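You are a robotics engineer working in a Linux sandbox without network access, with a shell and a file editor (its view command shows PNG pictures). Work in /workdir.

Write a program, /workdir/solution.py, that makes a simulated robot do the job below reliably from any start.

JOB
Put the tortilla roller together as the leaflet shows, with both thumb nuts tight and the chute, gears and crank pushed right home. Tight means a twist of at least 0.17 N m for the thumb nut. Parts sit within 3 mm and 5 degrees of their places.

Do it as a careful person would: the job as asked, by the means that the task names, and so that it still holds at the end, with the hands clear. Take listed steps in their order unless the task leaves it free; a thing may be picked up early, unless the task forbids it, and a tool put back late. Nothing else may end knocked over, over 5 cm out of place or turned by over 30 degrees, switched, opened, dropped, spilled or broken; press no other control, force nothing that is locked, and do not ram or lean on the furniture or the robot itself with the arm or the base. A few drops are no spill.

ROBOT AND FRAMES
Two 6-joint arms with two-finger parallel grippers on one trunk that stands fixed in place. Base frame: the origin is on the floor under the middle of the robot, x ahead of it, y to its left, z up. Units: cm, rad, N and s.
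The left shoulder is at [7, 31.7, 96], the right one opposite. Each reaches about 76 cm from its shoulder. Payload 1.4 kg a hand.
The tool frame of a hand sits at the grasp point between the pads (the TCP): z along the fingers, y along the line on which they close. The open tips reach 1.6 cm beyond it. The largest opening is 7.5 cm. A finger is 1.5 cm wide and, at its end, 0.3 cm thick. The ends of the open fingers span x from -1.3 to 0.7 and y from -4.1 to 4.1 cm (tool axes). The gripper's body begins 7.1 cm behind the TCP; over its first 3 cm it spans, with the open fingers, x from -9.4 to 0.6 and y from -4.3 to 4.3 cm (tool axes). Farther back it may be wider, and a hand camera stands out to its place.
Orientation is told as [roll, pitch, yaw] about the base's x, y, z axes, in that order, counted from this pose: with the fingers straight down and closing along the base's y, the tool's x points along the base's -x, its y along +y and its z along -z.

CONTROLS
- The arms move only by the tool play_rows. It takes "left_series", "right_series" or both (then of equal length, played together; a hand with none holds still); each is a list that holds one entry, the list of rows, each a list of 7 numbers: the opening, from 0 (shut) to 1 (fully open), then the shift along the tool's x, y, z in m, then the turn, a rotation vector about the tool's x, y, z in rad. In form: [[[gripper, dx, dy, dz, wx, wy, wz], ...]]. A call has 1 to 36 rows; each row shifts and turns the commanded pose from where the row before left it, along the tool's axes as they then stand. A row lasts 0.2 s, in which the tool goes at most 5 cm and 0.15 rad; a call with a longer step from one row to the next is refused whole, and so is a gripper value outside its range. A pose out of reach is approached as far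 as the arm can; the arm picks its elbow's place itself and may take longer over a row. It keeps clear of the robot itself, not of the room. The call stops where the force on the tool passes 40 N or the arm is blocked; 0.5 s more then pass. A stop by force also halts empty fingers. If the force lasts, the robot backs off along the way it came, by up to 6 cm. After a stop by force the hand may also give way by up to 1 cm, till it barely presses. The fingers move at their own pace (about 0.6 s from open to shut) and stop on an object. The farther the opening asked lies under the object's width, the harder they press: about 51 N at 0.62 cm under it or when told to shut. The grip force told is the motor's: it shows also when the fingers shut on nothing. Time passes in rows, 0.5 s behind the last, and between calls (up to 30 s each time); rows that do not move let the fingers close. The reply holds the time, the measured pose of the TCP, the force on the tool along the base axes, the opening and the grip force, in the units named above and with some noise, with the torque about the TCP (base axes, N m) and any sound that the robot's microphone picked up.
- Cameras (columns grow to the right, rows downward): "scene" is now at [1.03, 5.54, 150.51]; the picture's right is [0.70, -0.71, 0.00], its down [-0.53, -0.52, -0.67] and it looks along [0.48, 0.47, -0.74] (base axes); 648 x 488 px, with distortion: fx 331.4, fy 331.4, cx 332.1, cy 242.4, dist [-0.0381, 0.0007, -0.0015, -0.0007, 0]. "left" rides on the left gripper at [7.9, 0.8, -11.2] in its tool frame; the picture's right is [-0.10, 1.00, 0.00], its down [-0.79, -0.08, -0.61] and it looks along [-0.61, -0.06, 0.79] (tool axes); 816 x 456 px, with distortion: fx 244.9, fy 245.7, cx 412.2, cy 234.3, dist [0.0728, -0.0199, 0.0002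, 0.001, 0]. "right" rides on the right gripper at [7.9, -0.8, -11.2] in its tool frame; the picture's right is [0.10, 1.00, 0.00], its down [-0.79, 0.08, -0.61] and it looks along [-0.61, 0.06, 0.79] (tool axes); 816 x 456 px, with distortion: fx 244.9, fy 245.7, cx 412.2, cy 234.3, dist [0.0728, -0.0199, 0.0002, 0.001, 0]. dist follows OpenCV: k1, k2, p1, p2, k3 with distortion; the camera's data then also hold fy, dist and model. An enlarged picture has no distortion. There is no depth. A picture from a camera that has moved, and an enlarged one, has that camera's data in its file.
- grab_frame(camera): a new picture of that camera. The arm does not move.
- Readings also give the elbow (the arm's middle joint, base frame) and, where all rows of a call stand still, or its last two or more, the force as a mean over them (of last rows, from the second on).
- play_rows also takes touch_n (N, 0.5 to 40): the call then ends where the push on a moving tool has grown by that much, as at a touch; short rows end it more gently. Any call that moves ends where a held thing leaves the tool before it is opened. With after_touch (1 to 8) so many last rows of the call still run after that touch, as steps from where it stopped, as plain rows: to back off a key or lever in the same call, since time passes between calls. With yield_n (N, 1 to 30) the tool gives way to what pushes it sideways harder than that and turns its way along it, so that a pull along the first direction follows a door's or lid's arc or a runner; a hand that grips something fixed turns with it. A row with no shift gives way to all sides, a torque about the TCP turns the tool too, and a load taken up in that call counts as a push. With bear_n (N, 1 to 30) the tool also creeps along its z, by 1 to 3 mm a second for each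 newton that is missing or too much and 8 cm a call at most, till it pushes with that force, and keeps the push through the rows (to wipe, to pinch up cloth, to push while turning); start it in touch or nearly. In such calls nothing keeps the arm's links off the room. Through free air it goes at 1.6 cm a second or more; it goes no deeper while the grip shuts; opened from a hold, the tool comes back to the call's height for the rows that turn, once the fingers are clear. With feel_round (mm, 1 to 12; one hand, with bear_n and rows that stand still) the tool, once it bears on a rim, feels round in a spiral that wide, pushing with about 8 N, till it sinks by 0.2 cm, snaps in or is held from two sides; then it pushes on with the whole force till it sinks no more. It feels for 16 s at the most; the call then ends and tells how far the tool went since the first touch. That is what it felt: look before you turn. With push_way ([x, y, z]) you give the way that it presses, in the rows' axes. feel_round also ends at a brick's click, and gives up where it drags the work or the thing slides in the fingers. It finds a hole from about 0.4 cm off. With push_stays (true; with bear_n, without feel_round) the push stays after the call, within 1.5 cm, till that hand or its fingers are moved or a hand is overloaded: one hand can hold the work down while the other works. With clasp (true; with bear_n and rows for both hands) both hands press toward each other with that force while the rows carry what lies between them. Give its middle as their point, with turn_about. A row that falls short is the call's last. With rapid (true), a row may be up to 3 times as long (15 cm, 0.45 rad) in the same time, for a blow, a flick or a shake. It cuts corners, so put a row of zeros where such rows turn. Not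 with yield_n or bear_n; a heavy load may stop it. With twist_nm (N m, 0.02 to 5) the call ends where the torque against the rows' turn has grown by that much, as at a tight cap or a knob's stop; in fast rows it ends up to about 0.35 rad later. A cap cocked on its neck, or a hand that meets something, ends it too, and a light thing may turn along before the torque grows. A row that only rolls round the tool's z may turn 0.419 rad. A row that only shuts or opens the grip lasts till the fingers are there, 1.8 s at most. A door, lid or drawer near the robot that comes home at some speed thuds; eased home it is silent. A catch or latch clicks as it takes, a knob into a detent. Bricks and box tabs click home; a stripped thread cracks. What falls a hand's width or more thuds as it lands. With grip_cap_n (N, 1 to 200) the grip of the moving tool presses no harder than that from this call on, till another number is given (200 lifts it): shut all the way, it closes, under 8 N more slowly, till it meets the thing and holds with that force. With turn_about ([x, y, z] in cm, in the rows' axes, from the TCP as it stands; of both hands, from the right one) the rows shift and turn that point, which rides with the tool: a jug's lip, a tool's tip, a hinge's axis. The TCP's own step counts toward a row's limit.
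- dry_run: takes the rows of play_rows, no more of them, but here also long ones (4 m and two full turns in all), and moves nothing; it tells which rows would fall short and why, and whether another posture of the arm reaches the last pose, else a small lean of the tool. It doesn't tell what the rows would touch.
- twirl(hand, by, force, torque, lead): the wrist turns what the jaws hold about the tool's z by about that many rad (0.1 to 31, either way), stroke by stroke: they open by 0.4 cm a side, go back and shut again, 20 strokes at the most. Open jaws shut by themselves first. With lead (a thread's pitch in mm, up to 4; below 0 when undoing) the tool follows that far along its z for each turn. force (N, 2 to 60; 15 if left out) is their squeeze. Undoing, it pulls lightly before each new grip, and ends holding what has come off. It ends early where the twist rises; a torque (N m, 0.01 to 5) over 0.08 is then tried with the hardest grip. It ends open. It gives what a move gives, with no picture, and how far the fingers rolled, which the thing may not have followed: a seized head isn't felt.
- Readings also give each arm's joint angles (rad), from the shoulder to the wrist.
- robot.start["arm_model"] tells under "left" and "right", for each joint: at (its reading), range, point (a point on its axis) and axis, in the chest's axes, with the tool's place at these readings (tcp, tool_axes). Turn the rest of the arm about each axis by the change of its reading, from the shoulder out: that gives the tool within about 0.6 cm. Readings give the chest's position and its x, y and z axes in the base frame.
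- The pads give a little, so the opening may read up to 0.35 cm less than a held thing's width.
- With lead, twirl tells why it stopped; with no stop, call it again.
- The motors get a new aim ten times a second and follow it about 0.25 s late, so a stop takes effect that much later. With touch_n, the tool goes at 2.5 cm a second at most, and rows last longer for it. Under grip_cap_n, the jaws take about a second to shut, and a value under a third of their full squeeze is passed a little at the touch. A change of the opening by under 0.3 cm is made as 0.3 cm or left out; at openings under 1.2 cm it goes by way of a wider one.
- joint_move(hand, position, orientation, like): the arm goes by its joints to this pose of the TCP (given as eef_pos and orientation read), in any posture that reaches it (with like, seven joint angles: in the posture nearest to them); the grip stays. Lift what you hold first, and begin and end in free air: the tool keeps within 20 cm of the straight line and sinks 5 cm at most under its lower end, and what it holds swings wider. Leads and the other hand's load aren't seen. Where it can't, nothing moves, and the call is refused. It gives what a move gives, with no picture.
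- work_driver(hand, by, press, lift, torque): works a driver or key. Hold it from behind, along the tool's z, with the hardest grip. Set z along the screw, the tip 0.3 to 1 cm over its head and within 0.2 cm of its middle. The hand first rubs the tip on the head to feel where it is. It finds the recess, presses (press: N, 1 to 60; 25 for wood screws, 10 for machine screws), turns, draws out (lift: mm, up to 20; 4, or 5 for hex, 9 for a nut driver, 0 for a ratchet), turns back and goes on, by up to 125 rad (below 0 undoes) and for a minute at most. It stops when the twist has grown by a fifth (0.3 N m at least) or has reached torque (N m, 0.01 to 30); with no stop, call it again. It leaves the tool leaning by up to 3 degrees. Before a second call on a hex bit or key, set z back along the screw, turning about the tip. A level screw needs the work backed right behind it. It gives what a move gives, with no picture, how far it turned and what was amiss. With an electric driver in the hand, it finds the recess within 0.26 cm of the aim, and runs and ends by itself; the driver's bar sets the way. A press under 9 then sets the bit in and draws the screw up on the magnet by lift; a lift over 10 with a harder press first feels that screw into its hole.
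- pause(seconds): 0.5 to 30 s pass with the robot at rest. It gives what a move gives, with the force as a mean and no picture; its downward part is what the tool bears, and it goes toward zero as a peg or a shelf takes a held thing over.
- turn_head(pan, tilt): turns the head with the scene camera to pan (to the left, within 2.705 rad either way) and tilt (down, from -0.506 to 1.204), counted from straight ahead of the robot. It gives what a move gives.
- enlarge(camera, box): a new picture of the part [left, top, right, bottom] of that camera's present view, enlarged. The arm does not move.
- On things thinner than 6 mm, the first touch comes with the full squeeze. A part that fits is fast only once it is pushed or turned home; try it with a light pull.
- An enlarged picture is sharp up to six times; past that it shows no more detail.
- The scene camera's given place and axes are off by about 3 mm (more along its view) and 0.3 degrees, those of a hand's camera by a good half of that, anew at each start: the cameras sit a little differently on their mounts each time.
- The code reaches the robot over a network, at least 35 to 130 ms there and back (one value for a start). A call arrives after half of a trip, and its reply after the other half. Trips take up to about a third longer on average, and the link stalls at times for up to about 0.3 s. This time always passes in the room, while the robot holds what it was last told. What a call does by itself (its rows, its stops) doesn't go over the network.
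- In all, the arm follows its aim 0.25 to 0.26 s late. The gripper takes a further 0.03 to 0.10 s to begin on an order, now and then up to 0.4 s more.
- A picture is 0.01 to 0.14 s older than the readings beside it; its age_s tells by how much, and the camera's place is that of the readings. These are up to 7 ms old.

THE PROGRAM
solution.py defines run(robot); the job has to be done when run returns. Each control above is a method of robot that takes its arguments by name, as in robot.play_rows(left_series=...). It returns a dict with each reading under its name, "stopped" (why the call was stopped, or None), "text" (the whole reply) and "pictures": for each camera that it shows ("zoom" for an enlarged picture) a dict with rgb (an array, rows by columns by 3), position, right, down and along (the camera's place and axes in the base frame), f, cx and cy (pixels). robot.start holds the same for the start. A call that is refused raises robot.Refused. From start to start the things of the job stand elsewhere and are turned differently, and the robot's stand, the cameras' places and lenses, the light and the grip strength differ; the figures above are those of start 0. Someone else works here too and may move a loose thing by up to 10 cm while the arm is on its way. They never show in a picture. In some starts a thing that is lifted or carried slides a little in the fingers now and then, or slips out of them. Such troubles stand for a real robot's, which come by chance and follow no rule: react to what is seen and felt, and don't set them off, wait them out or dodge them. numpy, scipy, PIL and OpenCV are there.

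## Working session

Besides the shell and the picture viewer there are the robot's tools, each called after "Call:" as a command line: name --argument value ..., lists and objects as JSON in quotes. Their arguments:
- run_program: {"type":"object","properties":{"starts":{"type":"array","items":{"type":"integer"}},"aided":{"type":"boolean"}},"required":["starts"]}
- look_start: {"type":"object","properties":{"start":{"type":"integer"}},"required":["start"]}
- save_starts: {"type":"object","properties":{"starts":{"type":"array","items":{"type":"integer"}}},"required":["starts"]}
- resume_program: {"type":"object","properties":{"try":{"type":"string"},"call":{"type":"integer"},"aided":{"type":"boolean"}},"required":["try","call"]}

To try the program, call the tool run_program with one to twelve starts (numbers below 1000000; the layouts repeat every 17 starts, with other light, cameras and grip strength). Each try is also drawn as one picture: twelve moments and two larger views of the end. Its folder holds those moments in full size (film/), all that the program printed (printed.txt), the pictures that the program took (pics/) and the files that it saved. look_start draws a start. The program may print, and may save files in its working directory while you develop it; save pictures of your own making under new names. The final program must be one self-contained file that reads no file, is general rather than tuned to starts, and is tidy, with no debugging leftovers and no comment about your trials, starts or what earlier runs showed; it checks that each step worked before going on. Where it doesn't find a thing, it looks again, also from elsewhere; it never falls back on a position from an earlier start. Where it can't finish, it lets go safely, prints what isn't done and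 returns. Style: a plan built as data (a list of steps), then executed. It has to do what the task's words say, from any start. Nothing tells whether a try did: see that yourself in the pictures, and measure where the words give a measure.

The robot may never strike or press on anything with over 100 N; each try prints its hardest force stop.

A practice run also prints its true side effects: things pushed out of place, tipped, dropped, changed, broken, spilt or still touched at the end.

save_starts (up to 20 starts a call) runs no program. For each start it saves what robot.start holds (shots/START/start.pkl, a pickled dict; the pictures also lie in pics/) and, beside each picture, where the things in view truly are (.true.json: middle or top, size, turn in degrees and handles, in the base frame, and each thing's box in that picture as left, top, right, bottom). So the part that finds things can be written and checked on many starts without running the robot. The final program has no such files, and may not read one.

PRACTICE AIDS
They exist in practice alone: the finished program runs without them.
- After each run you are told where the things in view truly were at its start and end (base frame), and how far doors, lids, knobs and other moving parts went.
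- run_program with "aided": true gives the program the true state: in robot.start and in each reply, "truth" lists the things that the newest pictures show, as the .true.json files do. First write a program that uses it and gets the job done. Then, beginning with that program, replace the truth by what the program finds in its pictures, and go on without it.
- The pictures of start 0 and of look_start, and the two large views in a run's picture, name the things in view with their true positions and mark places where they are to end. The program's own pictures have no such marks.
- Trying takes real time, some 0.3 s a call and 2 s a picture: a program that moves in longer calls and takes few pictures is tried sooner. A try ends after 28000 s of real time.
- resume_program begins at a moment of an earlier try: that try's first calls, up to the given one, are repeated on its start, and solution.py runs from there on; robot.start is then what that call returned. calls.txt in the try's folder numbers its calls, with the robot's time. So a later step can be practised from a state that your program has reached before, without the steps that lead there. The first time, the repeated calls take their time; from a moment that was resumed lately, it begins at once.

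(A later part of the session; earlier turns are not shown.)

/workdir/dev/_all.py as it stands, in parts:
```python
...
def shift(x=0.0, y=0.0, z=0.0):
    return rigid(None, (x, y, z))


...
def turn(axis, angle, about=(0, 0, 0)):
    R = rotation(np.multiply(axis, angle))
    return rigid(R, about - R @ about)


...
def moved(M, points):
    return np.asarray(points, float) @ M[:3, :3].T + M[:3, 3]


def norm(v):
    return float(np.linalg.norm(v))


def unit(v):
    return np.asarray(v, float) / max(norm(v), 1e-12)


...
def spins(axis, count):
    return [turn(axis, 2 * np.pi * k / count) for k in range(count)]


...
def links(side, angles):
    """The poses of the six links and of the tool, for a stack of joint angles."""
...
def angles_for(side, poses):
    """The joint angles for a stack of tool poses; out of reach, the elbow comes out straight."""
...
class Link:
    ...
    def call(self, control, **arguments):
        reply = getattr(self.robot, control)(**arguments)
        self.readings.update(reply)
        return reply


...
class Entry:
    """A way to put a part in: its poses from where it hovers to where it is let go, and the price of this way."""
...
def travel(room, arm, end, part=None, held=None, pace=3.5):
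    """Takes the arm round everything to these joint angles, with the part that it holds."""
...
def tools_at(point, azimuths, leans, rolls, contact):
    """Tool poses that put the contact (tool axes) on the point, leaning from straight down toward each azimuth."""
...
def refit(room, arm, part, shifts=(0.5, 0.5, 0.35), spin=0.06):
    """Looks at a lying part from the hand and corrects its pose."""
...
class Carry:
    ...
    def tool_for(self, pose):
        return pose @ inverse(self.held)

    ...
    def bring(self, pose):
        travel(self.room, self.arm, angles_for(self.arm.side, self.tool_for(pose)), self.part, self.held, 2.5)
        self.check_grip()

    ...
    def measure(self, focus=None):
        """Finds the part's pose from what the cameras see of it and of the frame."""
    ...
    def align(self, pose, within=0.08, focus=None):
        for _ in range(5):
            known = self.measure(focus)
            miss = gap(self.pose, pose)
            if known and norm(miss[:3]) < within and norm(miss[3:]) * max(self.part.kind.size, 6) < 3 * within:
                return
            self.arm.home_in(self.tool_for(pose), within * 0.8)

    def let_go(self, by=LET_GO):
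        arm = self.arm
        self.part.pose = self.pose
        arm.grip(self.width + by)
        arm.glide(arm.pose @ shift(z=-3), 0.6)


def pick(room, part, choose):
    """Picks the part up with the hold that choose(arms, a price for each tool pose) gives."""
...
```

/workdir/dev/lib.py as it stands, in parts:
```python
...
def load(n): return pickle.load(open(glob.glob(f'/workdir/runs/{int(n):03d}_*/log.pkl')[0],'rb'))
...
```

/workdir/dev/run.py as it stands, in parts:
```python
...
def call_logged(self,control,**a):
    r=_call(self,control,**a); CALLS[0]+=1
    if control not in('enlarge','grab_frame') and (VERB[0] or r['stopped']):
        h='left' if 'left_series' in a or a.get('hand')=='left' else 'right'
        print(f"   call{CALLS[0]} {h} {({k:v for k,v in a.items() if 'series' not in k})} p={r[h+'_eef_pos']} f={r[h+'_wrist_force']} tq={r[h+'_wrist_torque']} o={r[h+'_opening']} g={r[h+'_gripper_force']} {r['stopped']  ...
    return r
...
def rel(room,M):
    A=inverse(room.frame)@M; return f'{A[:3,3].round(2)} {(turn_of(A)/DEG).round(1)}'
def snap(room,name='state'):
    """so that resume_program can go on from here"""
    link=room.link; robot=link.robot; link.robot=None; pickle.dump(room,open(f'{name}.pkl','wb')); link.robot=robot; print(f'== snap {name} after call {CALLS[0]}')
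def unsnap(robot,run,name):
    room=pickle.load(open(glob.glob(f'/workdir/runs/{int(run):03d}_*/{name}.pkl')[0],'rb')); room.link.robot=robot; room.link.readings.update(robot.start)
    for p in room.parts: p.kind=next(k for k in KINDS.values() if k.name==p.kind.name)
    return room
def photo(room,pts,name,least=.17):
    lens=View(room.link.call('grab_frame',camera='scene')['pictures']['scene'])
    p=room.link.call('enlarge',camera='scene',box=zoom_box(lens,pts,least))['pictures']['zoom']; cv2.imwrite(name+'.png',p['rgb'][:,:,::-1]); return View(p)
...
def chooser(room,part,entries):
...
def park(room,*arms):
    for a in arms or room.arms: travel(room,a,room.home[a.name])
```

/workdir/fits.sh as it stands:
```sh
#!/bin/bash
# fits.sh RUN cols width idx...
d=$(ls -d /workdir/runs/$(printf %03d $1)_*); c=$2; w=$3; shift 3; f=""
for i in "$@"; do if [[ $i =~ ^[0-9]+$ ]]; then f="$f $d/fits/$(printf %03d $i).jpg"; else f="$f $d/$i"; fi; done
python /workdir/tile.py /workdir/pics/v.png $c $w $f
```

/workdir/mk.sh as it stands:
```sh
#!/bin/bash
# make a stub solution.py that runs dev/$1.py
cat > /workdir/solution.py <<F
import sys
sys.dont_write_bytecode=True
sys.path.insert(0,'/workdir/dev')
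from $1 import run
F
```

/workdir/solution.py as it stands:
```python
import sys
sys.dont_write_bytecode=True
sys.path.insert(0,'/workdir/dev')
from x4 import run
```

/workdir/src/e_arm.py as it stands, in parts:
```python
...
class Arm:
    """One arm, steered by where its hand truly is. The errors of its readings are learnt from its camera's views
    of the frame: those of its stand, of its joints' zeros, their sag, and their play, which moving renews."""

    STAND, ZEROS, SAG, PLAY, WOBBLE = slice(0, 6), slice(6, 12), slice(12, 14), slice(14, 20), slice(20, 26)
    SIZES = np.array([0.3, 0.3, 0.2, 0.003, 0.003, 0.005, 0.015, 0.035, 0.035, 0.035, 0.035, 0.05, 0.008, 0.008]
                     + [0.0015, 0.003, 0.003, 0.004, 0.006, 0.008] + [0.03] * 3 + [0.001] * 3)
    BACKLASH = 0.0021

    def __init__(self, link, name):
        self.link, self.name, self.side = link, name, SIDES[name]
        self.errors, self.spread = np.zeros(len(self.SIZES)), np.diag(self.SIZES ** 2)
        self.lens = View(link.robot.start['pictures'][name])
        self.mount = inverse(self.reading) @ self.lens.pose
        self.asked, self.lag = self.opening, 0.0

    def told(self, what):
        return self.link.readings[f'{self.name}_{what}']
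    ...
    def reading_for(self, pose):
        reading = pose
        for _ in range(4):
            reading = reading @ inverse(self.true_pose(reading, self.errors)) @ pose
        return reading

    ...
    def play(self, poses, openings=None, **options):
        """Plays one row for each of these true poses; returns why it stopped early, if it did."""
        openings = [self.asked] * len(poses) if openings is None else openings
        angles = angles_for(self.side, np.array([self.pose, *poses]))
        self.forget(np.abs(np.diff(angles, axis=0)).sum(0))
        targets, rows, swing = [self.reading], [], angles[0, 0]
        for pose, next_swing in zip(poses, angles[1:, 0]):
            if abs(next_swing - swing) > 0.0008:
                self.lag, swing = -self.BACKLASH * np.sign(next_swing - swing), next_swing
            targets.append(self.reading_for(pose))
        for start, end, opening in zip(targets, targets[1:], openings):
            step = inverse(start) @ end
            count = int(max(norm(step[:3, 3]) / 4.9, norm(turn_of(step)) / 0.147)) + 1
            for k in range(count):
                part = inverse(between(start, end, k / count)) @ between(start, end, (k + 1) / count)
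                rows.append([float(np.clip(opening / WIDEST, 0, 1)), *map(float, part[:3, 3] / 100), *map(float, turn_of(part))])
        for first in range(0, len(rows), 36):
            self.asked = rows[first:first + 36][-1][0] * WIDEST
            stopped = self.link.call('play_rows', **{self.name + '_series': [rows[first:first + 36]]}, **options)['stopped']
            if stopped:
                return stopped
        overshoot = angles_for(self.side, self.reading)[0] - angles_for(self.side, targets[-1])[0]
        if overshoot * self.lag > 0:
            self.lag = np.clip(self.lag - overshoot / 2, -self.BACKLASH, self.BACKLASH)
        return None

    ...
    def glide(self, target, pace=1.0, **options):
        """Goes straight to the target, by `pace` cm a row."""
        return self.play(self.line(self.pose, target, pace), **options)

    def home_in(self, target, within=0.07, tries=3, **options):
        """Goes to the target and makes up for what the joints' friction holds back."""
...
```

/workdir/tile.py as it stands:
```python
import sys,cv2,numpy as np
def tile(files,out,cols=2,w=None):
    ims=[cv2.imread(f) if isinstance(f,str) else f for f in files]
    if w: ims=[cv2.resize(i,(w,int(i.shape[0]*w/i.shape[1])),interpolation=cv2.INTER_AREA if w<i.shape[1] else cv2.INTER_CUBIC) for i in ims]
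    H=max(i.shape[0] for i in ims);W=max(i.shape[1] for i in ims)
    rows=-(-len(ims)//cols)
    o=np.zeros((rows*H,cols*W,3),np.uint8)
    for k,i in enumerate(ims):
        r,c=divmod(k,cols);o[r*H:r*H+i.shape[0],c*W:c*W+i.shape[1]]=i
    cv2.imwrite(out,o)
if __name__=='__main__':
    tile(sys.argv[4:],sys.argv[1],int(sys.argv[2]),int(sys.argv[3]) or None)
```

Call:
resume_program --try "011_start1" --call 82 --aided true

```text
start 1: the program ran to its end; ended at 184 s after 68 calls; force stops 0; side effects: none; picture: runs/012_start1/film.png
truly, at the start (base frame, cm): tortilla chute middle [59.4, -10.7, 76.9], turned -92.0 degrees; plain roller middle [64.6, 35.9, 76.8], turned -87.0 degrees; forming roller middle [57.4, 35.1, 76.8], turned -87.0 degrees; bearing bar middle [69.0, 6.9, 75.0], turned -161.0 degrees; bearing bar middle [36.7, 12.9, 75.0], turned -118.0 degrees; roller gear middle [47.0, 42.5, 76.8], turned -55.0 degrees; roller gear middle [36.5, 26.2, 76.0], turned -37.0 degrees; roller crank middle [38.6, -25.3, 75.1], turned -92.0 degrees; dough hopper middle [54.3, -29.0, 77.9], turned -119.0 degrees; thumb nut middle [37.8, 6.0, 74.8], turned -88.0 degrees; thumb nut middle [41.1, -8.3, 74.8], turned 109.0 degrees; drying board middle [57.2, 35.3, 74.7], turned -87.0 degrees
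truly, at the end (base frame, cm): tortilla chute middle [53.4, 8.1, 78.1], turned -90.0 degrees; plain roller middle [56.6, 8.3, 83.5], turned -90.0 degrees; forming roller middle [53.4, 7.7, 85.8], turned -90.0 degrees; bearing bar middle [69.0, 6.9, 75.0], turned -161.0 degrees; bearing bar middle [36.7, 12.9, 75.0], turned -118.0 degrees; roller gear middle [46.7, 42.5, 76.8], turned -55.0 degrees; roller gear middle [36.5, 26.2, 76.0], turned -37.0 degrees; roller crank middle [38.6, -25.3, 75.1], turned -92.0 degrees; dough hopper middle [54.3, -29.0, 77.9], turned -119.0 degrees; thumb nut middle [37.8, 6.0, 74.8], turned -88.0 degrees; thumb nut middle [41.1, -8.3, 74.8], turned 109.0 degrees; drying board middle [57.3, 35.3, 74.7], turned -87.0 degrees; tortilla roller leaflet middle [85.2, 12.1, 87.3], turned -93.0 degrees
 -0.97] {'drop': 0} 0.1s
   fit#24 forming m=0.71 n=513 d=[ 0.04  0.03 -0.05] [-0.4  1.6 -0.1] 0.1s
   fit#25 forming m=0.70 n=507 d=[-0.02  0.01  0.1 ] [-0.2 -0.1  0. ] 0.1s
[0.8, 0.23, -4.56]
   fit#26 frame m=0.79 n=387 d=[ 0.03 -0.02  0.05] [-0.4  0.  -0.1] 0.1s
   fit#27 forming m=0.72 n=508 d=[-0.03 -0.01  0.02] [ 0.2 -0.2  0.1] 0.0s
   fit#28 forming m=0.82 n=223 d=[ 0.01 -0.04 -0.01] [-0.1  0.   0. ] 0.0s
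   fit#29 frame m=0.81 n=394 d=[-0.01 -0.04  0.08] [-0.1 -0.1 -0.1] 0.0s
   fit#30 forming m=0.70 n=506 d=[0.02 0.   0.  ] [-0.   0.5  0. ] 0.1s
   fit#31 forming m=0.81 n=248 d=[ 0.01 -0.04 -0.02] [-0.  0. -0.] 0.0s
   fit#32 frame m=0.81 n=395 d=[-0.01 -0.04 -0.  ] [-0. -0. -0.] 0.0s
   fit#33 forming m=0.71 n=509 d=[ 0.02 -0.02 -0.02] [-0.1 -0.1 -0.1] 0.1s
   fit#34 forming m=0.82 n=255 d=[ 0.01 -0.02 -0.01] [-0.1  0.   0. ] 0.0s
[-0.06 -2.06 13.9 ] [40.  -0.1  0.2]
   call60 left {'touch_n': 10} p=[52.21, 7.77, 87.11] f=[-1.3, 1.6, -1.9] tq=[-0.02, 0.06, -0.01] o=3.94 g=57.5  
   fit#35 frame m=0.79 n=388 d=[-0.06 -0.03 -0.07] [ 0.  -0.  -0.1] 0.1s
   fit#36 forming m=0.71 n=496 d=[-0.06  0.02  0.03] [ 0.3 -0.5  0.4] 0.0s
   fit#37 forming m=0.83 n=259 d=[ 0.04 -0.04  0.01] [-0.1  0.1 -0. ] 0.0s
[ 0.02 -2.05 12.82] [40.9  0.4  0.6]
   call63 left {'touch_n': 10} p=[52.53, 7.95, 86.19] f=[2.3, -0.7, -0.2] tq=[0.07, 0.11, 0.09] o=3.94 g=57.6 stopped in row 6 (left hand): the force on the tool changed by as much as was asked; the commanded pose now lies on the row's line, as far along as the tool got 
   fit#38 frame m=0.74 n=387 d=[-0.08 -0.06 -0.05] [-0.   0.  -0.1] 0.1s
   fit#39 forming m=0.75 n=477 d=[ 0.02 -0.02 -0.02] [-0.1  0.2 -0.2] 0.0s
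   fit#40 forming m=0.83 n=258 d=[ 0.04 -0.03  0.01] [-0.1  0.  -0. ] 0.0s
[ 0.   -1.74 11.96] [41.6  0.2  0.4]
   call66 left {} p=[52.66, 8.05, 86.47] f=[1.1, -0.6, 1.3] tq=[0.06, -0.04, 0.04] o=4.55 g=0.1  
   call67 left {} p=[49.85, 7.8, 87.57] f=[1.0, -0.9, -1.9] tq=[-0.03, -0.01, 0.0] o=4.55 g=0.1  
   fit#41 forming m=0.39 n=235 d=[ 0.25 -0.   -0.81] [-2.  -3.8  0.6] 0.1s
Traceback (most recent call last):
  File "/workdir/dev/run.py", line 44, in run
    try: f(robot)
         ~^^^^^^^
  File "/workdir/dev/x4.py", line 15, in run
    refit(room,a,part,(.2,.2,.3),.02); print(rel(room,part.pose))
    ~~~~~^^^^^^^^^^^^^^^^^^^^^^^^^^^^
  File "/workdir/dev/_all.py", line 1200, in refit
    raise Trouble(f'the {part.kind.name} is not where it was')
lib.Trouble: the forming roller is not where it was
```

```bash
cd /workdir; head -48 runs/012_start1/printed.txt | cut -c1-200; ./fits.sh 12 2 780 13 14 38 40
```

```text
hold left cost=1.88 z=[-0.    0.64 -0.77] y=[-0.    0.77  0.64] p=[-0.15  1.49 10.29] pickz=[ 0.41  0.02 -0.91] {'drop': 0} 0.1s
   fit#1 plain m=0.80 n=481 d=[ 0.06 -0.14  0.16] [ 0.3  0.  -0.4] 0.1s
hold left cost=2.00 z=[-0.    0.64 -0.77] y=[-0.    0.77  0.64] p=[-0.15  1.49 10.29] pickz=[ 0.41  0.02 -0.91] {'drop': 0} 0.1s
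   fit#2 plain m=0.76 n=497 d=[ 0.04 -0.06  0.01] [-0.1 -0.3 -0.1] 0.1s
   fit#3 plain m=0.71 n=484 d=[ 0.07  0.13 -0.16] [ 0.1  1.  -0. ] 0.1s
[1.24, -0.29, -4.12]
   fit#4 frame m=0.81 n=443 d=[0.14 0.23 0.14] [-0.5  0.4 -0.1] 0.1s
   fit#5 plain m=0.70 n=453 d=[ 0.06  0.09 -0.08] [-2.   0.6 -1.6] 0.0s
   fit#6 plain m=0.00 n=0 d=[0. 0. 0.] [0. 0. 0.] 0.0s
   fit#7 frame m=0.80 n=473 d=[-0.12 -0.21 -0.  ] [-0.1  0.1 -0.4] 0.1s
   fit#8 plain m=0.72 n=446 d=[-0.02  0.05  0.05] [0.6 0.3 0.6] 0.0s
   fit#9 plain m=0.00 n=0 d=[0. 0. 0.] [0. 0. 0.] 0.0s
   fit#10 frame m=0.80 n=468 d=[-0.   -0.11  0.05] [-0.  -0.1 -0.1] 0.1s
   fit#11 plain m=0.71 n=450 d=[ 0.01 -0.13 -0.03] [0.5 0.1 0.3] 0.0s
   fit#12 plain m=0.00 n=0 d=[0. 0. 0.] [0. 0. 0.] 0.0s
   fit#13 frame m=0.81 n=470 d=[-0.01  0.08 -0.03] [0.  0.  0.1] 0.0s
   fit#14 plain m=0.73 n=451 d=[ 0.   -0.01  0.  ] [ 0.2 -0.   0.1] 0.0s
   fit#15 plain m=0.00 n=0 d=[0. 0. 0.] [0. 0. 0.] 0.0s
[ 0.05  2.11 13.92] [ 9.9 -0.  -0.2]
   call30 left {'touch_n': 10} p=[56.47, 7.98, 87.66] f=[-0.7, -0.8, -1.3] tq=[0.05, 0.04, 0.01] o=3.89 g=58.6  
   fit#16 frame m=0.79 n=452 d=[-0.03 -0.01 -0.03] [-0.   0.1  0.1] 0.1s
   fit#17 plain m=0.73 n=430 d=[-0.01  0.01  0.  ] [-0.1  0.  -0.2] 0.0s
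   fit#18 plain m=0.00 n=0 d=[0. 0. 0.] [0. 0. 0.] 0.0s
[-0.02  2.24 12.78] [10.  -0.3 -0. ]
   call33 left {'touch_n': 10} p=[56.15, 7.76, 84.58] f=[0.4, 0.8, 0.8] tq=[-0.21, 0.3, -0.03] o=3.89 g=57.7 stopped in row 11 (left hand): the force on the tool changed by as much as was asked; the c
   fit#19 frame m=0.77 n=491 d=[-0.09  0.   -0.09] [ 0.   0.3 -0.1] 0.1s
   fit#20 plain m=0.77 n=333 d=[-0.1   0.04  0.11] [ 0.7 -0.1  0.5] 0.0s
   fit#21 plain m=0.00 n=0 d=[0. 0. 0.] [0. 0. 0.] 0.0s
[-0.07  1.96  9.9 ] [10.1  0.2  0.7]
   call36 left {} p=[56.27, 7.82, 84.77] f=[-0.2, -0.7, 4.4] tq=[-0.3, 0.53, 0.03] o=4.47 g=0.1  
   call37 left {} p=[54.33, 7.72, 86.82] f=[2.3, -0.8, -0.7] tq=[-0.06, -0.01, -0.03] o=4.47 g=0.1  
   fit#22 plain m=0.76 n=419 d=[ 0.04 -0.08  0.24] [-0.1  6.9 -0.7] 0.1s
[0.   1.99 9.8 ] [ 3.2  0.1 -0. ]
== snap plain after call 38
hold left cost=1.39 z=[-0.    0.87 -0.5 ] y=[-0.    0.5   0.87] p=[-0.15 -2.92 10.04] pickz=[ 0.24  0.01 -0.97] {'drop': 0} 0.1s
   fit#23 forming m=0.77 n=493 d=[ 0.19 -0.21 -0.13] [ 0.   0.5 -0.5] 0.1s
hold left cost=1.67 z=[-0.    0.87 -0.5 ] y=[-0.    0.5   0.87] p=[-0.15 -2.92 10.04] pickz=[ 0.23  0.01 -0.97] {'drop': 0} 0.1s
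   fit#24 forming m=0.71 n=513 d=[ 0.04  0.03 -0.05] [-0.4  1.6 -0.1] 0.1s
   fit#25 forming m=0.70 n=507 d=[-0.02  0.01  0.1 ] [-0.2 -0.1  0. ] 0.1s
[0.8, 0.23, -4.56]
   fit#26 frame m=0.79 n=387 d=[ 0.03 -0.02  0.05] [-0.4  0.  -0.1] 0.1s
   fit#27 forming m=0.72 n=508 d=[-0.03 -0.01  0.02] [ 0.2 -0.2  0.1] 0.0s
   fit#28 forming m=0.82 n=223 d=[ 0.01 -0.04 -0.01] [-0.1  0.   0. ] 0.0s
   fit#29 frame m=0.81 n=394 d=[-0.01 -0.04  0.08] [-0.1 -0.1 -0.1] 0.0s
   fit#30 forming m=0.70 n=506 d=[0.02 0.   0.  ] [-0.   0.5  0. ] 0.1s
   fit#31 forming m=0.81 n=248 d=[ 0.01 -0.04 -0.02] [-0.  0. -0.] 0.0s
   fit#32 frame m=0.81 n=395 d=[-0.01 -0.04 -0.  ] [-0. -0. -0.] 0.0s
   fit#33 forming m=0.71 n=509 d=[ 0.02 -0.02 -0.02] [-0.1 -0.1 -0.1] 0.1s
```

View /workdir/pics/v.png

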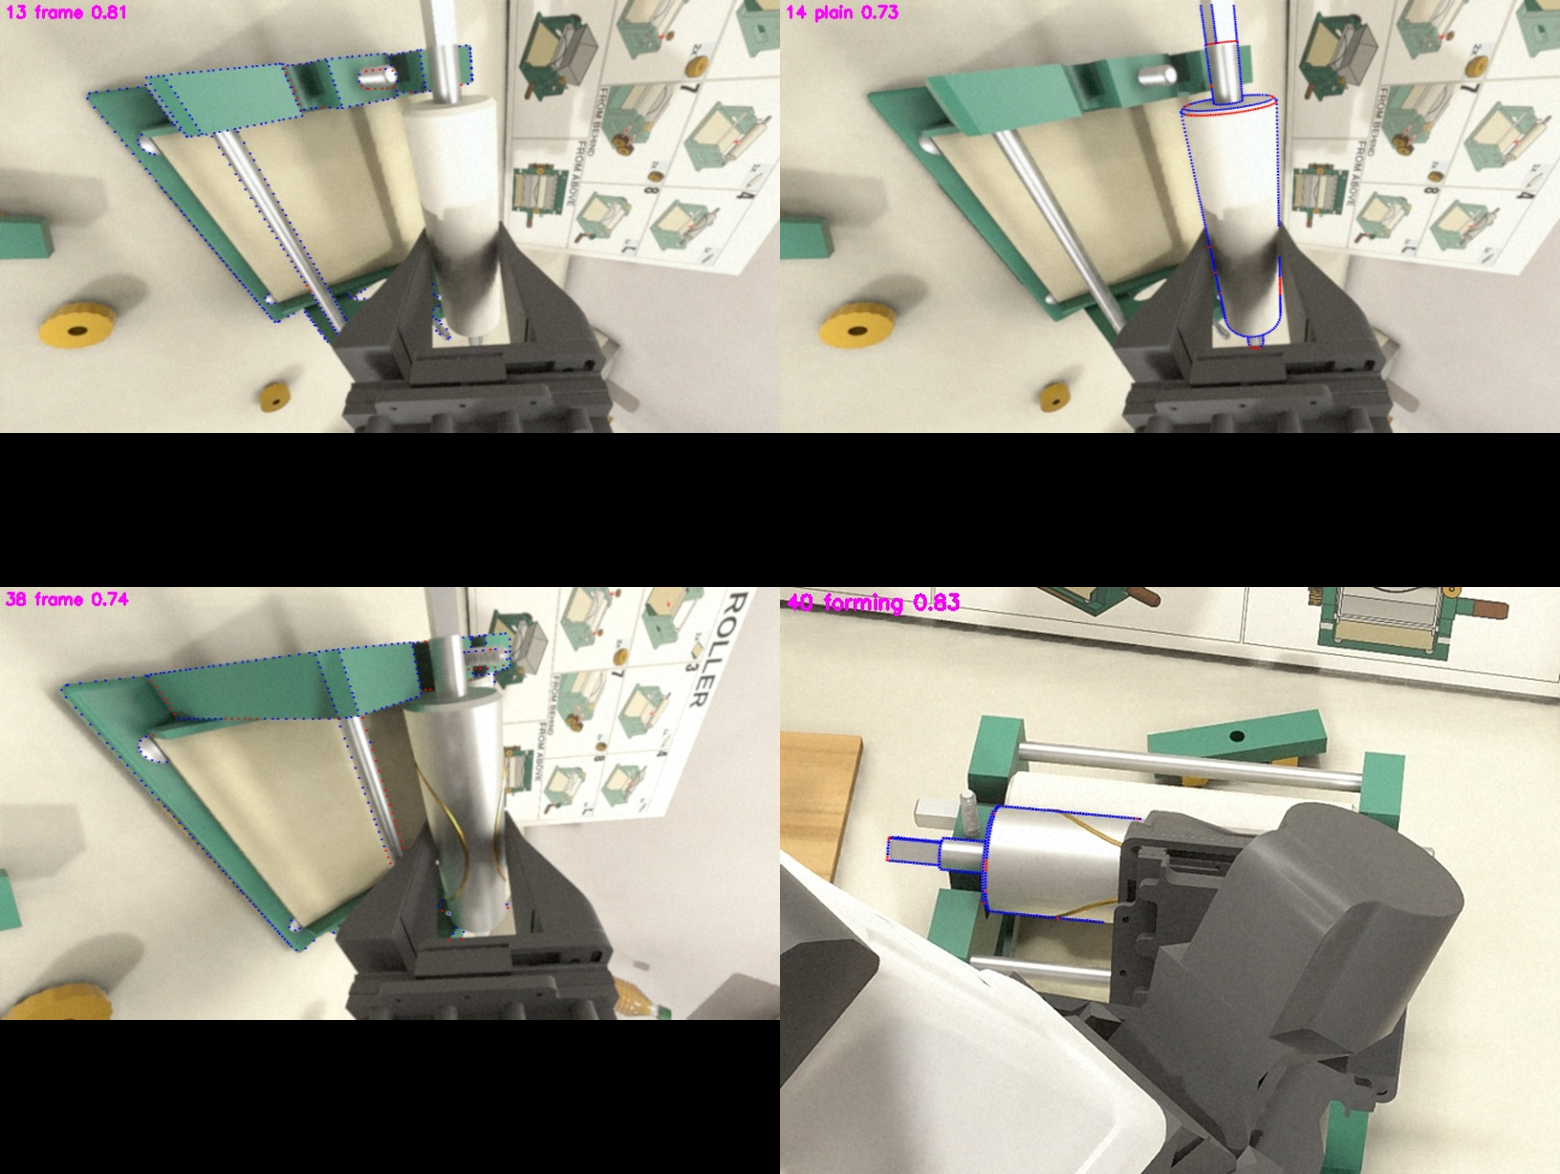

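```bash
cd /workdir; cat > dev/x5.py <<'E'
from run import *
@guarded
def run(robot):
    room=unsnap(robot,10,'cal'); F=room.frame; a=room.arms[0]; rng=np.random.default_rng(1); log=[]
    T=tools_at(moved(F,(-8,-2,22)),[-.3],[.6],[0.3],np.zeros(3))[0][0]
    travel(room,a,angles_for(1,T))
    C=a.reading; C0=C.copy()
    for k in range(150):
        size=rng.choice([.1,.2,.4,.8,1.5]); d=unit(rng.normal(size=3)-(C[:3,3]-C0[:3,3])*.4)*size
        if k%3==0: d=np.eye(3)[np.argmax(abs(d))]*d
        n=int(rng.choice([1,2,4])) if size<1 else int(rng.choice([3,6]))
        rows=[[1.0,*map(float,C[:3,:3].T@d/100/n),0,0,0]]*n
        C=shift(*d)@C
        r=a.link.call('play_rows',left_series=[rows])
        log.append(dict(C=C,R=a.reading,n=n,d=d,q=r['left_joint angles'],f=r['left_wrist_force'],t=r['time']))
    pickle.dump(log,open('log.pkl','wb'))
E
./mk.sh x5
```

```text
(no output)
```

Call:
resume_program --try "010_start1" --call 25 --aided true

```text
start 1: the program ran to its end; ended at 225 s after 151 calls; force stops 0; side effects: none; picture: runs/013_start1/film.png
truly, at the start (base frame, cm): tortilla chute middle [59.4, -10.7, 76.9], turned -92.0 degrees; plain roller middle [64.6, 35.9, 76.8], turned -87.0 degrees; forming roller middle [57.4, 35.1, 76.8], turned -87.0 degrees; bearing bar middle [69.0, 6.9, 75.0], turned -161.0 degrees; bearing bar middle [36.7, 12.9, 75.0], turned -118.0 degrees; roller gear middle [47.0, 42.5, 76.8], turned -55.0 degrees; roller gear middle [36.5, 26.2, 76.0], turned -37.0 degrees; roller crank middle [38.6, -25.3, 75.1], turned -92.0 degrees; dough hopper middle [54.3, -29.0, 77.9], turned -119.0 degrees; thumb nut middle [37.8, 6.0, 74.8], turned -88.0 degrees; thumb nut middle [41.1, -8.3, 74.8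], turned 109.0 degrees; drying board middle [57.2, 35.3, 74.7], turned -87.0 degrees
truly, at the end (base frame, cm): tortilla chute middle [59.4, -10.7, 76.9], turned -92.0 degrees; plain roller middle [64.6, 35.9, 76.8], turned -87.0 degrees; forming roller middle [57.4, 35.1, 76.8], turned -87.0 degrees; bearing bar middle [69.0, 6.9, 75.0], turned -161.0 degrees; bearing bar middle [36.7, 12.9, 75.0], turned -118.0 degrees; roller gear middle [47.0, 42.5, 76.8], turned -55.0 degrees; roller gear middle [36.5, 26.2, 76.0], turned -37.0 degrees; roller crank middle [38.6, -25.3, 75.1], turned -92.0 degrees; dough hopper middle [54.3, -29.0, 77.9], turned -119.0 degrees; thumb nut middle [37.8, 6.0, 74.8], turned -88.0 degrees; thumb nut middle [41.1, -8.3, 74.8], turned 109.0 degrees; drying board middle [57.2, 35.3, 74.7], turned -87.0 degrees; tortilla roller leaflet middle [85.2, 12.1, 87.3], turned -93.0 degrees
```

```bash
cd /workdir; cat > dev/t5.py <<'E'
from lib import *
import matplotlib
L=load(13)
qc=np.array([angles_for(1,l['C']) for l in L]); qr=np.array([angles_for(1,l['R']) for l in L])
e=(qr-qc)*1e3
dq=np.diff(qc,axis=0)*1e3; dr=np.diff(qr,axis=0)*1e3
for k in range(1,40): print(L[k]['n'],L[k]['d'].round(2),'dq',dq[k-1].round(0),'dr',dr[k-1].round(0),'e',e[k].round(0),(L[k]['R'][:3,3]-L[k]['C'][:3,3]).round(2))
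E
cd dev; python t5.py 2>&1 | tail -42
```

```text
Traceback (most recent call last):
  File "/workdir/dev/t5.py", line 2, in <module>
    import matplotlib
ModuleNotFoundError: No module named 'matplotlib'
```

```bash
cd /workdir/dev; sed -i '/matplotlib/d' t5.py; python t5.py 2>&1 | tail -42
```

```text
1 [ 0.09 -0.11  0.14] dq [ -2.   4. -12.   8.  -1.  -2.] dr [-2.  3. -8.  1. -1. -2.] e [-1.  1.  2. -8.  0. -0.] [ 0.11 -0.09 -0.02]
2 [0.31 0.08 0.73] dq [  4.  10. -44.  34.   2.   3.] dr [  1.   4. -32.  26.  -1.  -1.] e [ -4.  -6.  14. -16.  -3.  -5.] [ 0.01 -0.18 -0.05]
3 [-0.   -1.03  0.  ] dq [-23.  12. -18.   6. -12. -19.] dr [-20.  18. -28.  11.  -8. -14.] e [ -2.  -0.   4. -12.   2.   1.] [ 0.13 -0.15 -0.03]
3 [-0.9  -0.72 -0.96] dq [-22. -26.  76. -50. -12. -18.] dr [-23. -17.  70. -45. -12. -19.] e [-3.  8. -2. -6.  2. -0.] [ 0.12 -0.24 -0.24]
4 [-0.    0.09  0.05] dq [ 2. -1.  0.  1.  1.  2.] dr [ 2. -4.  3. -1.  2.  1.] e [-3.  6.  1. -9.  3. -1.] [ 0.1  -0.23 -0.22]
4 [-0.76  0.   -0.  ] dq [ -5. -29.  43. -14.  -3.  -5.] dr [ -3. -34.  49. -14.  -2.  -1.] e [-1.  1.  6. -9.  3.  2.] [-0.   -0.09 -0.21]
1 [ 0.19  0.73 -0.25] dq [ 18.  -1.  11. -11.  10.  15.] dr [16. -0.  7. -9.  5.  9.] e [-2.  2.  2. -7. -2. -4.] [ 0.08 -0.12 -0.09]
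4 [0.35 0.15 0.13] dq [  6.  11. -22.  10.   3.   5.] dr [  4.  10. -21.   6.   1.   4.] e [ -3.   1.   3. -11.  -4.  -5.] [ 0.15 -0.17 -0.02]
2 [-0.74  0.    0.  ] dq [ -5. -28.  41. -13.  -3.  -4.] dr [ -4. -23.  40.  -9.  -2.  -1.] e [-3.  6.  1. -7. -3. -1.] [ 0.1  -0.12 -0.23]
4 [-0.1   0.25 -0.75] dq [  5.  -3.  35. -32.   3.   4.] dr [  5.  -4.  33. -30.   3.   1.] e [-3.  5. -0. -5. -3. -4.] [ 0.08 -0.15 -0.15]
2 [ 0.38  0.14 -0.01] dq [  6.  13. -18.   5.   3.   5.] dr [  4.   8. -11.  -1.   0.   3.] e [ -4.   0.   7. -11.  -6.  -6.] [ 0.05 -0.17 -0.13]
4 [ 0.37  0.   -0.  ] dq [  2.  14. -21.   6.   1.   2.] dr [  5.  16. -27.   7.   4.   4.] e [ -2.   2.   1. -11.  -3.  -4.] [ 0.2  -0.14 -0.02]
4 [-0.06  0.35 -0.19] dq [  7.  -5.  15. -10.   4.   6.] dr [ 7. -2. 12. -5.  4.  7.] e [-3.  5. -2. -6. -3. -4.] [ 0.15 -0.15 -0.12]
4 [ 0.21 -0.76  0.16] dq [-16.  16. -29.  14.  -8. -13.] dr [-13.  14. -28.  10.  -3.  -8.] e [ -1.   4.  -1. -10.   2.   1.] [ 0.22 -0.14 -0.04]
3 [ 0.   -0.94 -0.  ] dq [-21.  11. -17.   6. -11. -18.] dr [-22.   5.  -9.   4. -11. -19.] e [ -2.  -3.   7. -12.   2.   0.] [ 0.05 -0.17  0.01]
3 [-0.19  0.89  1.19] dq [ 18. -22. -14.  36.  10.  16.] dr [ 18. -20. -12.  34.   5.  11.] e [ -3.  -0.   9. -14.  -2.  -4.] [ 0.07 -0.13 -0.17]
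6 [ 0.52  1.39 -0.23] dq [34.  6.  1. -7. 18. 29.] dr [32.  5. -3. -1. 16. 28.] e [-5. -1.  5. -9. -5. -5.] [ 0.02 -0.18 -0.04]
2 [0.  0.  0.6] dq [  0.  -2. -22.  23.   0.   0.] dr [  2.   2. -24.  20.  -1.   0.] e [ -3.   3.   3. -12.  -5.  -5.] [ 0.18 -0.12 -0.1 ]
4 [-0.36 -0.08 -0.15] dq [ -4. -13.  25. -12.  -2.  -3.] dr [-4. -8. 21. -6. -0. -1.] e [-3.  7. -2. -6. -3. -3.] [ 0.15 -0.13 -0.22]
1 [ 0.04 -0.16 -0.11] dq [-3.  4. -1. -3. -2. -3.] dr [-3.  0.  3. -4. -2. -1.] e [-2.  4.  2. -8. -3. -1.] [ 0.09 -0.1  -0.19]
1 [ 0.16 -0.   -0.  ] dq [ 1.  6. -9.  3.  1.  1.] dr [ 0.  4. -9.  2.  1.  1.] e [-3.  1.  3. -9. -2. -1.] [ 0.1  -0.15 -0.07]
1 [0.51 0.59 0.19] dq [ 16.  14. -28.  14.   9.  14.] dr [ 16.  12. -24.  10.   7.   9.] e [ -3.  -0.   6. -13.  -4.  -5.] [ 0.12 -0.17 -0.08]
1 [-0.04  0.12 -0.38] dq [  2.  -2.  18. -16.   1.   2.] dr [  3.  -1.  18. -13.   1.   2.] e [ -3.   1.   6. -10.  -4.  -5.] [ 0.05 -0.09 -0.15]
2 [ 0.  -0.2  0. ] dq [-4.  2. -3.  1. -2. -4.] dr [-3.  1. -0. -1.  0.  0.] e [ -1.  -1.   9. -11.  -2.  -1.] [ 0.03 -0.04 -0.18]
2 [ 0.07 -0.04  0.06] dq [-0.  3. -7.  4. -0. -0.] dr [ -1.   3. -10.   4.  -1.  -1.] e [ -2.  -0.   6. -11.  -3.  -2.] [ 0.1  -0.08 -0.09]
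2 [ 0.04 -0.12 -0.15] dq [-3.  3.  1. -5. -1. -2.] dr [-2.  4.  1. -4.  0.  0.] e [ -1.   1.   5. -11.  -1.   1.] [ 0.1  -0.06 -0.11]
1 [-0.  -0.1  0. ] dq [-2.  1. -1.  0. -1. -2.] dr [ 0. -0. -0.  0.  0.  0.] e [  1.  -0.   6. -11.   0.   2.] [ 0.1   0.03 -0.1 ]
6 [ 1.45 -0.31  0.21] dq [   2.   63. -103.   40.    1.    1.] dr [  -1.   60. -100.   38.    1.   -1.] e [ -2.  -3.  10. -13.   0.  -0.] [ 0.05 -0.12 -0.09]
2 [-0.01 -0.08  0.05] dq [-2.  0. -3.  2. -1. -2.] dr [-1.  1. -3.  0. -1. -1.] e [ -1.  -2.   9. -15.   0.   1.] [ 0.12 -0.09 -0.08]
4 [-0.  -0.3  0. ] dq [-6.  3. -5.  2. -3. -5.] dr [-9.  2. -5.  3. -3. -8.] e [ -4.  -4.   9. -14.   1.  -1.] [ 0.05 -0.24 -0.01]
2 [-0.31 -0.23  0.11] dq [ -7. -11.  12.  -1.  -4.  -6.] dr [-6. -3.  6.  2. -3. -4.] e [ -3.   4.   4. -11.   1.   0.] [ 0.11 -0.22 -0.22]
1 [-0.09 -0.02  0.04] dq [-1. -4.  4. -0. -0. -1.] dr [-0. -4.  4. -1.  2. -0.] e [ -3.   4.   4. -12.   3.   1.] [ 0.12 -0.22 -0.23]
6 [-0.   -0.   -1.47] dq [  0.   3.  54. -57.   0.   0.] dr [ -1.   0.  55. -52.  -2.  -1.] e [-3.  1.  5. -8.  2. -0.] [-0.01 -0.19 -0.15]
4 [-0.18  0.02 -0.08] dq [-1. -7. 14. -7. -0. -1.] dr [ 0. -5. 13. -8.  0. -0.] e [-3.  4.  4. -8.  2.  0.] [ 0.03 -0.17 -0.24]
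2 [0.09 0.01 0.04] dq [ 1.  3. -7.  3.  0.  1.] dr [-0.  2. -6.  1.  0. -1.] e [ -3.   3.   4. -11.   2.  -2.] [ 0.07 -0.23 -0.18]
4 [-0.   -0.    0.15] dq [ 0. -1. -5.  6.  0.  0.] dr [ 1.  1. -7.  4.  0.  1.] e [ -2.   4.   3. -13.   2.  -0.] [ 0.18 -0.19 -0.15]
3 [-1.27  0.8  -0.09] dq [ 10. -59.  92. -33.   5.   8.] dr [  9. -55.  88. -28.  -0.   4.] e [-3.  7. -1. -8. -4. -5.] [ 0.17 -0.16 -0.23]
4 [-0.27 -0.19  0.73] dq [ -6. -12. -12.  23.  -3.  -5.] dr [ -5. -10.  -8.  18.  -1.  -1.] e [ -3.   9.   2. -14.  -2.  -1.] [ 0.21 -0.17 -0.36]
4 [ 0.  -0.1  0. ] dq [-2.  1. -2.  0. -1. -2.] dr [ 0. -5.  4. -1.  2.  0.] e [ -0.   3.   7. -16.   1.   1.] [ 0.15 -0.07 -0.25]
```

```bash
cd /workdir/dev; cat > t5.py <<'E'
from lib import *
from scipy.optimize import least_squares
L=load(13)
qc=np.array([angles_for(1,l['C']) for l in L]); qr=np.array([angles_for(1,l['R']) for l in L])
e=(qr-qc)*1e3; dq=np.diff(qc,axis=0)*1e3
P=np.zeros_like(dq)
for j in range(6):
    def pred(p):
        g,d,w,r=p; k=np.exp(-abs(dq[:,j])/w)*r
        return k*e[:-1,j]+(1-k)*g-d*np.sign(dq[:,j])*(1-np.exp(-abs(dq[:,j])/w))
    s=least_squares(lambda p:pred(p)-e[1:,j],[e[:,j].mean(),3,5,.8]); P[:,j]=pred(s.x)
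    print(j,s.x.round(2),'naive',np.diff(e[:,j]).std().round(2),'mean',e[:,j].std().round(2),'model',(P[:,j]-e[1:,j]).std().round(2))
def cart(E): return np.array([links(1,qc[k+1]+E[k]/1e3)[-1][:3,3]-L[k+1]['R'][:3,3] for k in range(len(E))])
print('naive',cart(e[:-1]).std(0),'mean',cart(np.tile(e.mean(0),(len(dq),1))).std(0),'model',cart(P).std(0))
big=np.array([norm(l['d'])>.5 for l in L[1:]])
print('big naive',cart(e[:-1])[big].std(0),'model',cart(P)[big].std(0))
n=np.array([l['n'] for l in L[1:]])
for m in (1,2,3,4,6): print(m,(n==m).sum(),cart(P)[n==m].std(0))
E
python t5.py
```

```text
0 [-2.22  0.97  2.91  0.7 ] naive 1.51 mean 1.29 model 1.01
1 [1.61 2.8  5.53 0.7 ] naive 3.27 mean 2.73 model 1.79
2 [ 3.14  5.64 68.58  0.42] naive 4.13 mean 3.68 model 3.09
3 [-8.99  4.31 10.68  0.79] naive 3.55 mean 3.55 model 1.95
4 [-0.58  3.59  5.11  1.09] naive 2.46 mean 3.01 model 1.11
5 [-1.76  2.96  3.71  1.02] naive 2.7 mean 2.61 model 1.03
naive [0.065 0.062 0.104] mean [0.057 0.056 0.089] model [0.047 0.047 0.061]
big naive [0.07  0.067 0.123] model [0.049 0.049 0.065]
1 35 [0.041 0.049 0.061]
2 47 [0.041 0.043 0.06 ]
3 13 [0.055 0.059 0.064]
4 44 [0.053 0.046 0.056]
6 10 [0.04  0.04  0.067]
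```

```bash
cd /workdir; python - <<'E'
import re
p='src/e_arm.py'; s=open(p).read()
s=s.replace("""    BACKLASH = 0.0021
""","""    BACKLASH = 0.0021
    TRAIL = np.array([0.001, 0.0028, 0.0035, 0.004, 0.0036, 0.003])
""")
s=s.replace("self.asked, self.lag = self.opening, 0.0","self.asked, self.lag, self.ways = self.opening, 0.0, np.zeros(6)")
s=s.replace('''        """Plays one row for each of these true poses; returns why it stopped early, if it did."""''','''        """Plays one row for each of these true poses, leading each joint by as much as it trails.
        Returns why it stopped early, if it did."""''')
old=s[s.index("        targets, rows, swing = [self.reading]"):s.index("        for start, end, opening in zip(targets")]
new='''        targets, rows, first_ways = [self.reading], [], self.ways
        for pose, step in zip(poses, np.diff(angles, axis=0)):
            self.ways = np.sign(step) + (self.ways - np.sign(step)) * np.exp(-np.abs(step) / 0.005)
            if abs(step[0]) > 0.0008:
                self.lag = -self.BACKLASH * np.sign(step[0])
            aim = angles_for(self.side, self.reading_for(pose))
            targets.append(links(self.side, aim + self.TRAIL * (self.ways - first_ways))[-1])
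'''
s=s.replace(old,new)
s=s.replace("angles_for(self.side, self.reading)[0] - angles_for(self.side, targets[-1])[0]","angles_for(self.side, self.reading)[0] - aim[0]")
open(p,'w').write(s)
p='dev/run.py'; s=open(p).read()
s=s.replace("    for p in room.parts: p.kind=","    for a in room.arms: a.ways=getattr(a,'ways',np.zeros(6))\n    for p in room.parts: p.kind=")
s=s.replace("{r['stopped'] or ''}\"","{(r['stopped'] or '')[:(70 if 'feel_round' not in a else 400)]}\"")
open(p,'w').write(s)
E
grep -n "step\[0\]" -B4 -A8 src/e_arm.py | head -40
cat > dev/x4.py <<'E'
from run import *
@guarded
def run(robot):
    room=unsnap(robot,12,'plain'); F=room.frame; room.parts[1].pose=F@shift(0,AXLE_Y,AXLE_HEIGHT)@turn(X,.1)
    for part,y in ((room.parts[2],-AXLE_Y),):
        entries=[Entry([F@shift(0,y,z)@M for z in(13.9,*np.linspace(12.2,AXLE_HEIGHT+drop,5))],drop*1.5,drop=drop) for drop in(0,.3,.6,.9,1.2,1.5) for M in spins(X,36)]
        VERB[0]=0
        c,e=pick(room,part,chooser(room,part,entries)); a=c.arm
        c.bring(e.poses[0]); c.align(e.poses[0],.08); print(rel(room,c.pose)); VERB[0]=1
        a.home_in(c.tool_for(e.poses[1]),.06,pace=.5); print(rel(room,c.pose)); c.measure(); print(rel(room,c.pose))
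        a.glide(c.tool_for(e.poses[-1]),.4,touch_n=10); print(rel(room,c.pose)); c.measure(); print(rel(room,c.pose)); c.let_go(.5)
        part.pose=shift(z=TABLE+AXLE_HEIGHT-part.pose[2,3])@part.pose
        snap(room,part.kind.name.split()[0])
        refit(room,a,part,(.2,.2,.3),.02); print(rel(room,part.pose))
    park(room); photo(room,moved(F,FRAME_BOX*1.4),'end'); snap(room,'rollers')
E
./mk.sh x4
```

```text
201-        self.forget(np.abs(np.diff(angles, axis=0)).sum(0))
202-        targets, rows, first_ways = [self.reading], [], self.ways
203-        for pose, step in zip(poses, np.diff(angles, axis=0)):
204-            self.ways = np.sign(step) + (self.ways - np.sign(step)) * np.exp(-np.abs(step) / 0.005)
205:            if abs(step[0]) > 0.0008:
206:                self.lag = -self.BACKLASH * np.sign(step[0])
207-            aim = angles_for(self.side, self.reading_for(pose))
208-            targets.append(links(self.side, aim + self.TRAIL * (self.ways - first_ways))[-1])
209-        for start, end, opening in zip(targets, targets[1:], openings):
210-            step = inverse(start) @ end
211-            count = int(max(norm(step[:3, 3]) / 4.9, norm(turn_of(step)) / 0.147)) + 1
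212-            for k in range(count):
213-                part = inverse(between(start, end, k / count)) @ between(start, end, (k + 1) / count)
214-                rows.append([float(np.clip(opening / WIDEST, 0, 1)), *map(float, part[:3, 3] / 100), *map(float, turn_of(part))])
```

Call:
resume_program --try "012_start1" --call 120 --aided true

```text
start 1: the program ran to its end; ended at 193 s after 40 calls; force stops 0; side effects: none; picture: runs/014_start1/film.png
truly, at the start (base frame, cm): tortilla chute middle [59.4, -10.7, 76.9], turned -92.0 degrees; plain roller middle [64.6, 35.9, 76.8], turned -87.0 degrees; forming roller middle [57.4, 35.1, 76.8], turned -87.0 degrees; bearing bar middle [69.0, 6.9, 75.0], turned -161.0 degrees; bearing bar middle [36.7, 12.9, 75.0], turned -118.0 degrees; roller gear middle [47.0, 42.5, 76.8], turned -55.0 degrees; roller gear middle [36.5, 26.2, 76.0], turned -37.0 degrees; roller crank middle [38.6, -25.3, 75.1], turned -92.0 degrees; dough hopper middle [54.3, -29.0, 77.9], turned -119.0 degrees; thumb nut middle [37.8, 6.0, 74.8], turned -88.0 degrees; thumb nut middle [41.1, -8.3, 74.8], turned 109.0 degrees; drying board middle [57.2, 35.3, 74.7], turned -87.0 degrees
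truly, at the end (base frame, cm): tortilla chute middle [53.4, 8.1, 78.1], turned -90.0 degrees; plain roller middle [56.6, 8.3, 83.5], turned -90.0 degrees; forming roller middle [52.4, 7.8, 83.5], turned -90.0 degrees; bearing bar middle [69.0, 6.9, 75.0], turned -161.0 degrees; bearing bar middle [36.7, 12.9, 75.0], turned -118.0 degrees; roller gear middle [44.4, 46.4, 74.8], turned -96.0 degrees; roller gear middle [36.5, 26.2, 76.0], turned -37.0 degrees; roller crank middle [38.6, -25.3, 75.1], turned -92.0 degrees; dough hopper middle [54.3, -29.0, 77.9], turned -119.0 degrees; thumb nut middle [37.8, 6.0, 74.8], turned -88.0 degrees; thumb nut middle [41.1, -8.3, 74.8], turned 109.0 degrees; drying board middle [57.3, 35.3, 74.7], turned -87.0 degrees
3] [-0.3 -0.2  0. ] 0.0s
   fit#4 frame m=0.77 n=488 d=[ 0.03  0.17 -0.05] [-0.2  0.3 -0.1] 0.1s
   fit#5 forming m=0.69 n=520 d=[-0.01 -0.    0.03] [ 0.1 -0.4 -0. ] 0.0s
   fit#6 forming m=0.85 n=42 d=[-0.06 -0.06 -0.06] [ 0.2 -0.1 -0.1] 0.0s
   fit#7 frame m=0.78 n=467 d=[-0.12 -0.15 -0.02] [-0.   0.1 -0.3] 0.0s
   fit#8 forming m=0.70 n=521 d=[-0.   -0.   -0.02] [-0.1 -0.2 -0.1] 0.1s
   fit#9 forming m=0.85 n=39 d=[ 0.   -0.05  0.  ] [ 0.1 -0.  -0. ] 0.0s
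   fit#10 frame m=0.75 n=478 d=[-0.01 -0.02 -0.02] [ 0.  -0.  -0.1] 0.0s
   fit#11 forming m=0.68 n=522 d=[ 0.01 -0.   -0.  ] [-0.  -0.1  0. ] 0.1s
   fit#12 forming m=0.85 n=43 d=[-0.   -0.05 -0.  ] [ 0.1 -0.  -0.1] 0.0s
   fit#13 frame m=0.76 n=479 d=[0.03 0.01 0.06] [-0.  -0.1  0. ] 0.0s
   fit#14 forming m=0.69 n=521 d=[-0.  0. -0.] [ 0.   0.1 -0. ] 0.1s
   fit#15 forming m=0.85 n=42 d=[-0.01 -0.05 -0.01] [ 0.1 -0.  -0.1] 0.0s
[ 0.04 -2.11 13.88] [ 0.1 -0.   0.1]
   call26 left {} p=[52.6, 8.27, 87.01] f=[0.3, -0.4, -1.9] tq=[0.07, 0.03, -0.01] o=3.94 g=57.7  
   call27 left {} p=[52.72, 7.93, 87.19] f=[-0.6, 1.2, -4.0] tq=[-0.02, -0.01, -0.04] o=3.94 g=58.1  
   call28 left {} p=[52.6, 8.03, 86.92] f=[2.5, -2.3, -3.1] tq=[0.05, 0.02, 0.01] o=3.94 g=58.3  
[-0.04 -2.1  12.04] [-0.1  0.1 -0.1]
   fit#16 frame m=0.79 n=469 d=[-0.05 -0.04 -0.  ] [-0.1  0.1 -0. ] 0.1s
   fit#17 forming m=0.69 n=521 d=[ 0.   -0.01  0.02] [-0.   0.   0.1] 0.0s
   fit#18 forming m=0.82 n=41 d=[-0.02 -0.04 -0.02] [ 0.1 -0.  -0.1] 0.0s
[-0.07 -2.06 12.06] [-0.   0.2  0. ]
   call31 left {'touch_n': 10} p=[52.51, 8.0, 85.94] f=[2.1, -1.0, -3.0] tq=[0.02, 0.07, 0.06] o=3.94 g=58.1  
[-0.03 -2.17 11.09] [-0.1 -0.1 -0.1]
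   fit#19 frame m=0.78 n=473 d=[-0.03 -0.03 -0.04] [-0.   0.1 -0.1] 0.1s
   fit#20 forming m=0.67 n=497 d=[ 0.01 -0.05  0.  ] [ 0.3 -0.5  0.1] 0.0s
   fit#21 forming m=0.78 n=45 d=[-0.03 -0.01 -0.03] [ 0. -0. -0.] 0.0s
[ 0.   -2.15 11.12] [ 0.5  0.3 -0. ]
   call34 left {} p=[52.48, 8.12, 86.04] f=[0.6, -1.6, -1.6] tq=[-0.04, 0.01, -0.03] o=4.55 g=0.9  
   call35 left {} p=[51.91, 7.85, 89.4] f=[2.1, -1.6, 0.2] tq=[-0.07, 0.02, -0.02] o=4.55 g=0.1  
== snap forming after call 35
   fit#22 forming m=0.76 n=425 d=[0.05 0.02 0.  ] [-1.  -6.3 -0.4] 0.1s
[-0.02 -2.09  9.56] [ 6.8 -0.8 -0.4]
   call37 left {} p=[23.76, 30.47, 100.79] f=[1.7, -0.5, 0.7] tq=[-0.01, -0.03, 0.02] o=4.55 g=0.1  
   call38 right {} p=[23.7, -29.52, 100.65] f=[0.5, 1.4, 1.2] tq=[0.0, -0.01, 0.0] o=0.0 g=39.3  
== snap rollers after call 40
```

```bash
cd /workdir; head -5 runs/014_start1/printed.txt | cut -c1-200; ls runs/014_start1/film runs/014_start1/pics | head -50; python - <<'E'
import cv2,glob,numpy as np
fs=sorted(glob.glob('/workdir/runs/014_start1/film/*.png'))
ims=[]
for f in fs[6:]:
    im=cv2.imread(f); h,w=im.shape[:2]; c=cv2.resize(im[int(h*.3):int(h*.65),int(w*.15):int(w*.5)],None,fx=2.2,fy=2.2); cv2.putText(c,f.split('/')[-1],(5,20),0,.6,(255,0,255),2); ims.append(c)
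cv2.imwrite('/workdir/pics/v.png',np.vstack([np.hstack(ims[:3]),np.hstack(ims[3:6])]))
E
```

```text
hold left cost=4.20 z=[-0.    0.34 -0.94] y=[-0.    0.94  0.34] p=[-0.15 -2.42 11.95] pickz=[ 0.24  0.01 -0.97] {'drop': 1.5} 0.5s
   fit#1 forming m=0.76 n=498 d=[ 0.22 -0.24 -0.05] [ 0.   0.3 -0.6] 0.1s
hold left cost=4.40 z=[-0.    0.34 -0.94] y=[-0.    0.94  0.34] p=[-0.15 -2.42 11.95] pickz=[ 0.24  0.01 -0.97] {'drop': 1.5} 0.1s
   fit#2 forming m=0.74 n=512 d=[ 0.01 -0.05 -0.11] [-0.2  1.3 -0.1] 0.1s
   fit#3 forming m=0.70 n=505 d=[-0.03  0.04  0.13] [-0.3 -0.2  0. ] 0.0s
runs/014_start1/film:
00_112s.png
01_120s.png
02_128s.png
03_137s.png
04_144s.png
05_154s.png
06_163s.png
07_171s.png
08_181s.png
09_192s.png
10_193s.png
11_193s.png

runs/014_start1/pics:
148_zoom.json
148_zoom.png
150_zoom.json
150_zoom.png
152_zoom.json
152_zoom.png
159_zoom.json
159_zoom.png
162_zoom.json
162_zoom.png
163_zoom.json
163_zoom.png
166_zoom.json
166_zoom.png
167_zoom.json
167_zoom.png
171_zoom.json
171_zoom.png
172_zoom.json
172_zoom.png
174_zoom.json
174_zoom.png
175_zoom.json
175_zoom.png
180_zoom.json
180_zoom.png
181_zoom.json
181_zoom.png
183_zoom.json
183_zoom.png
184_zoom.json
184_zoom.png
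187_zoom.json
187_zoom.png
191_scene.json
```

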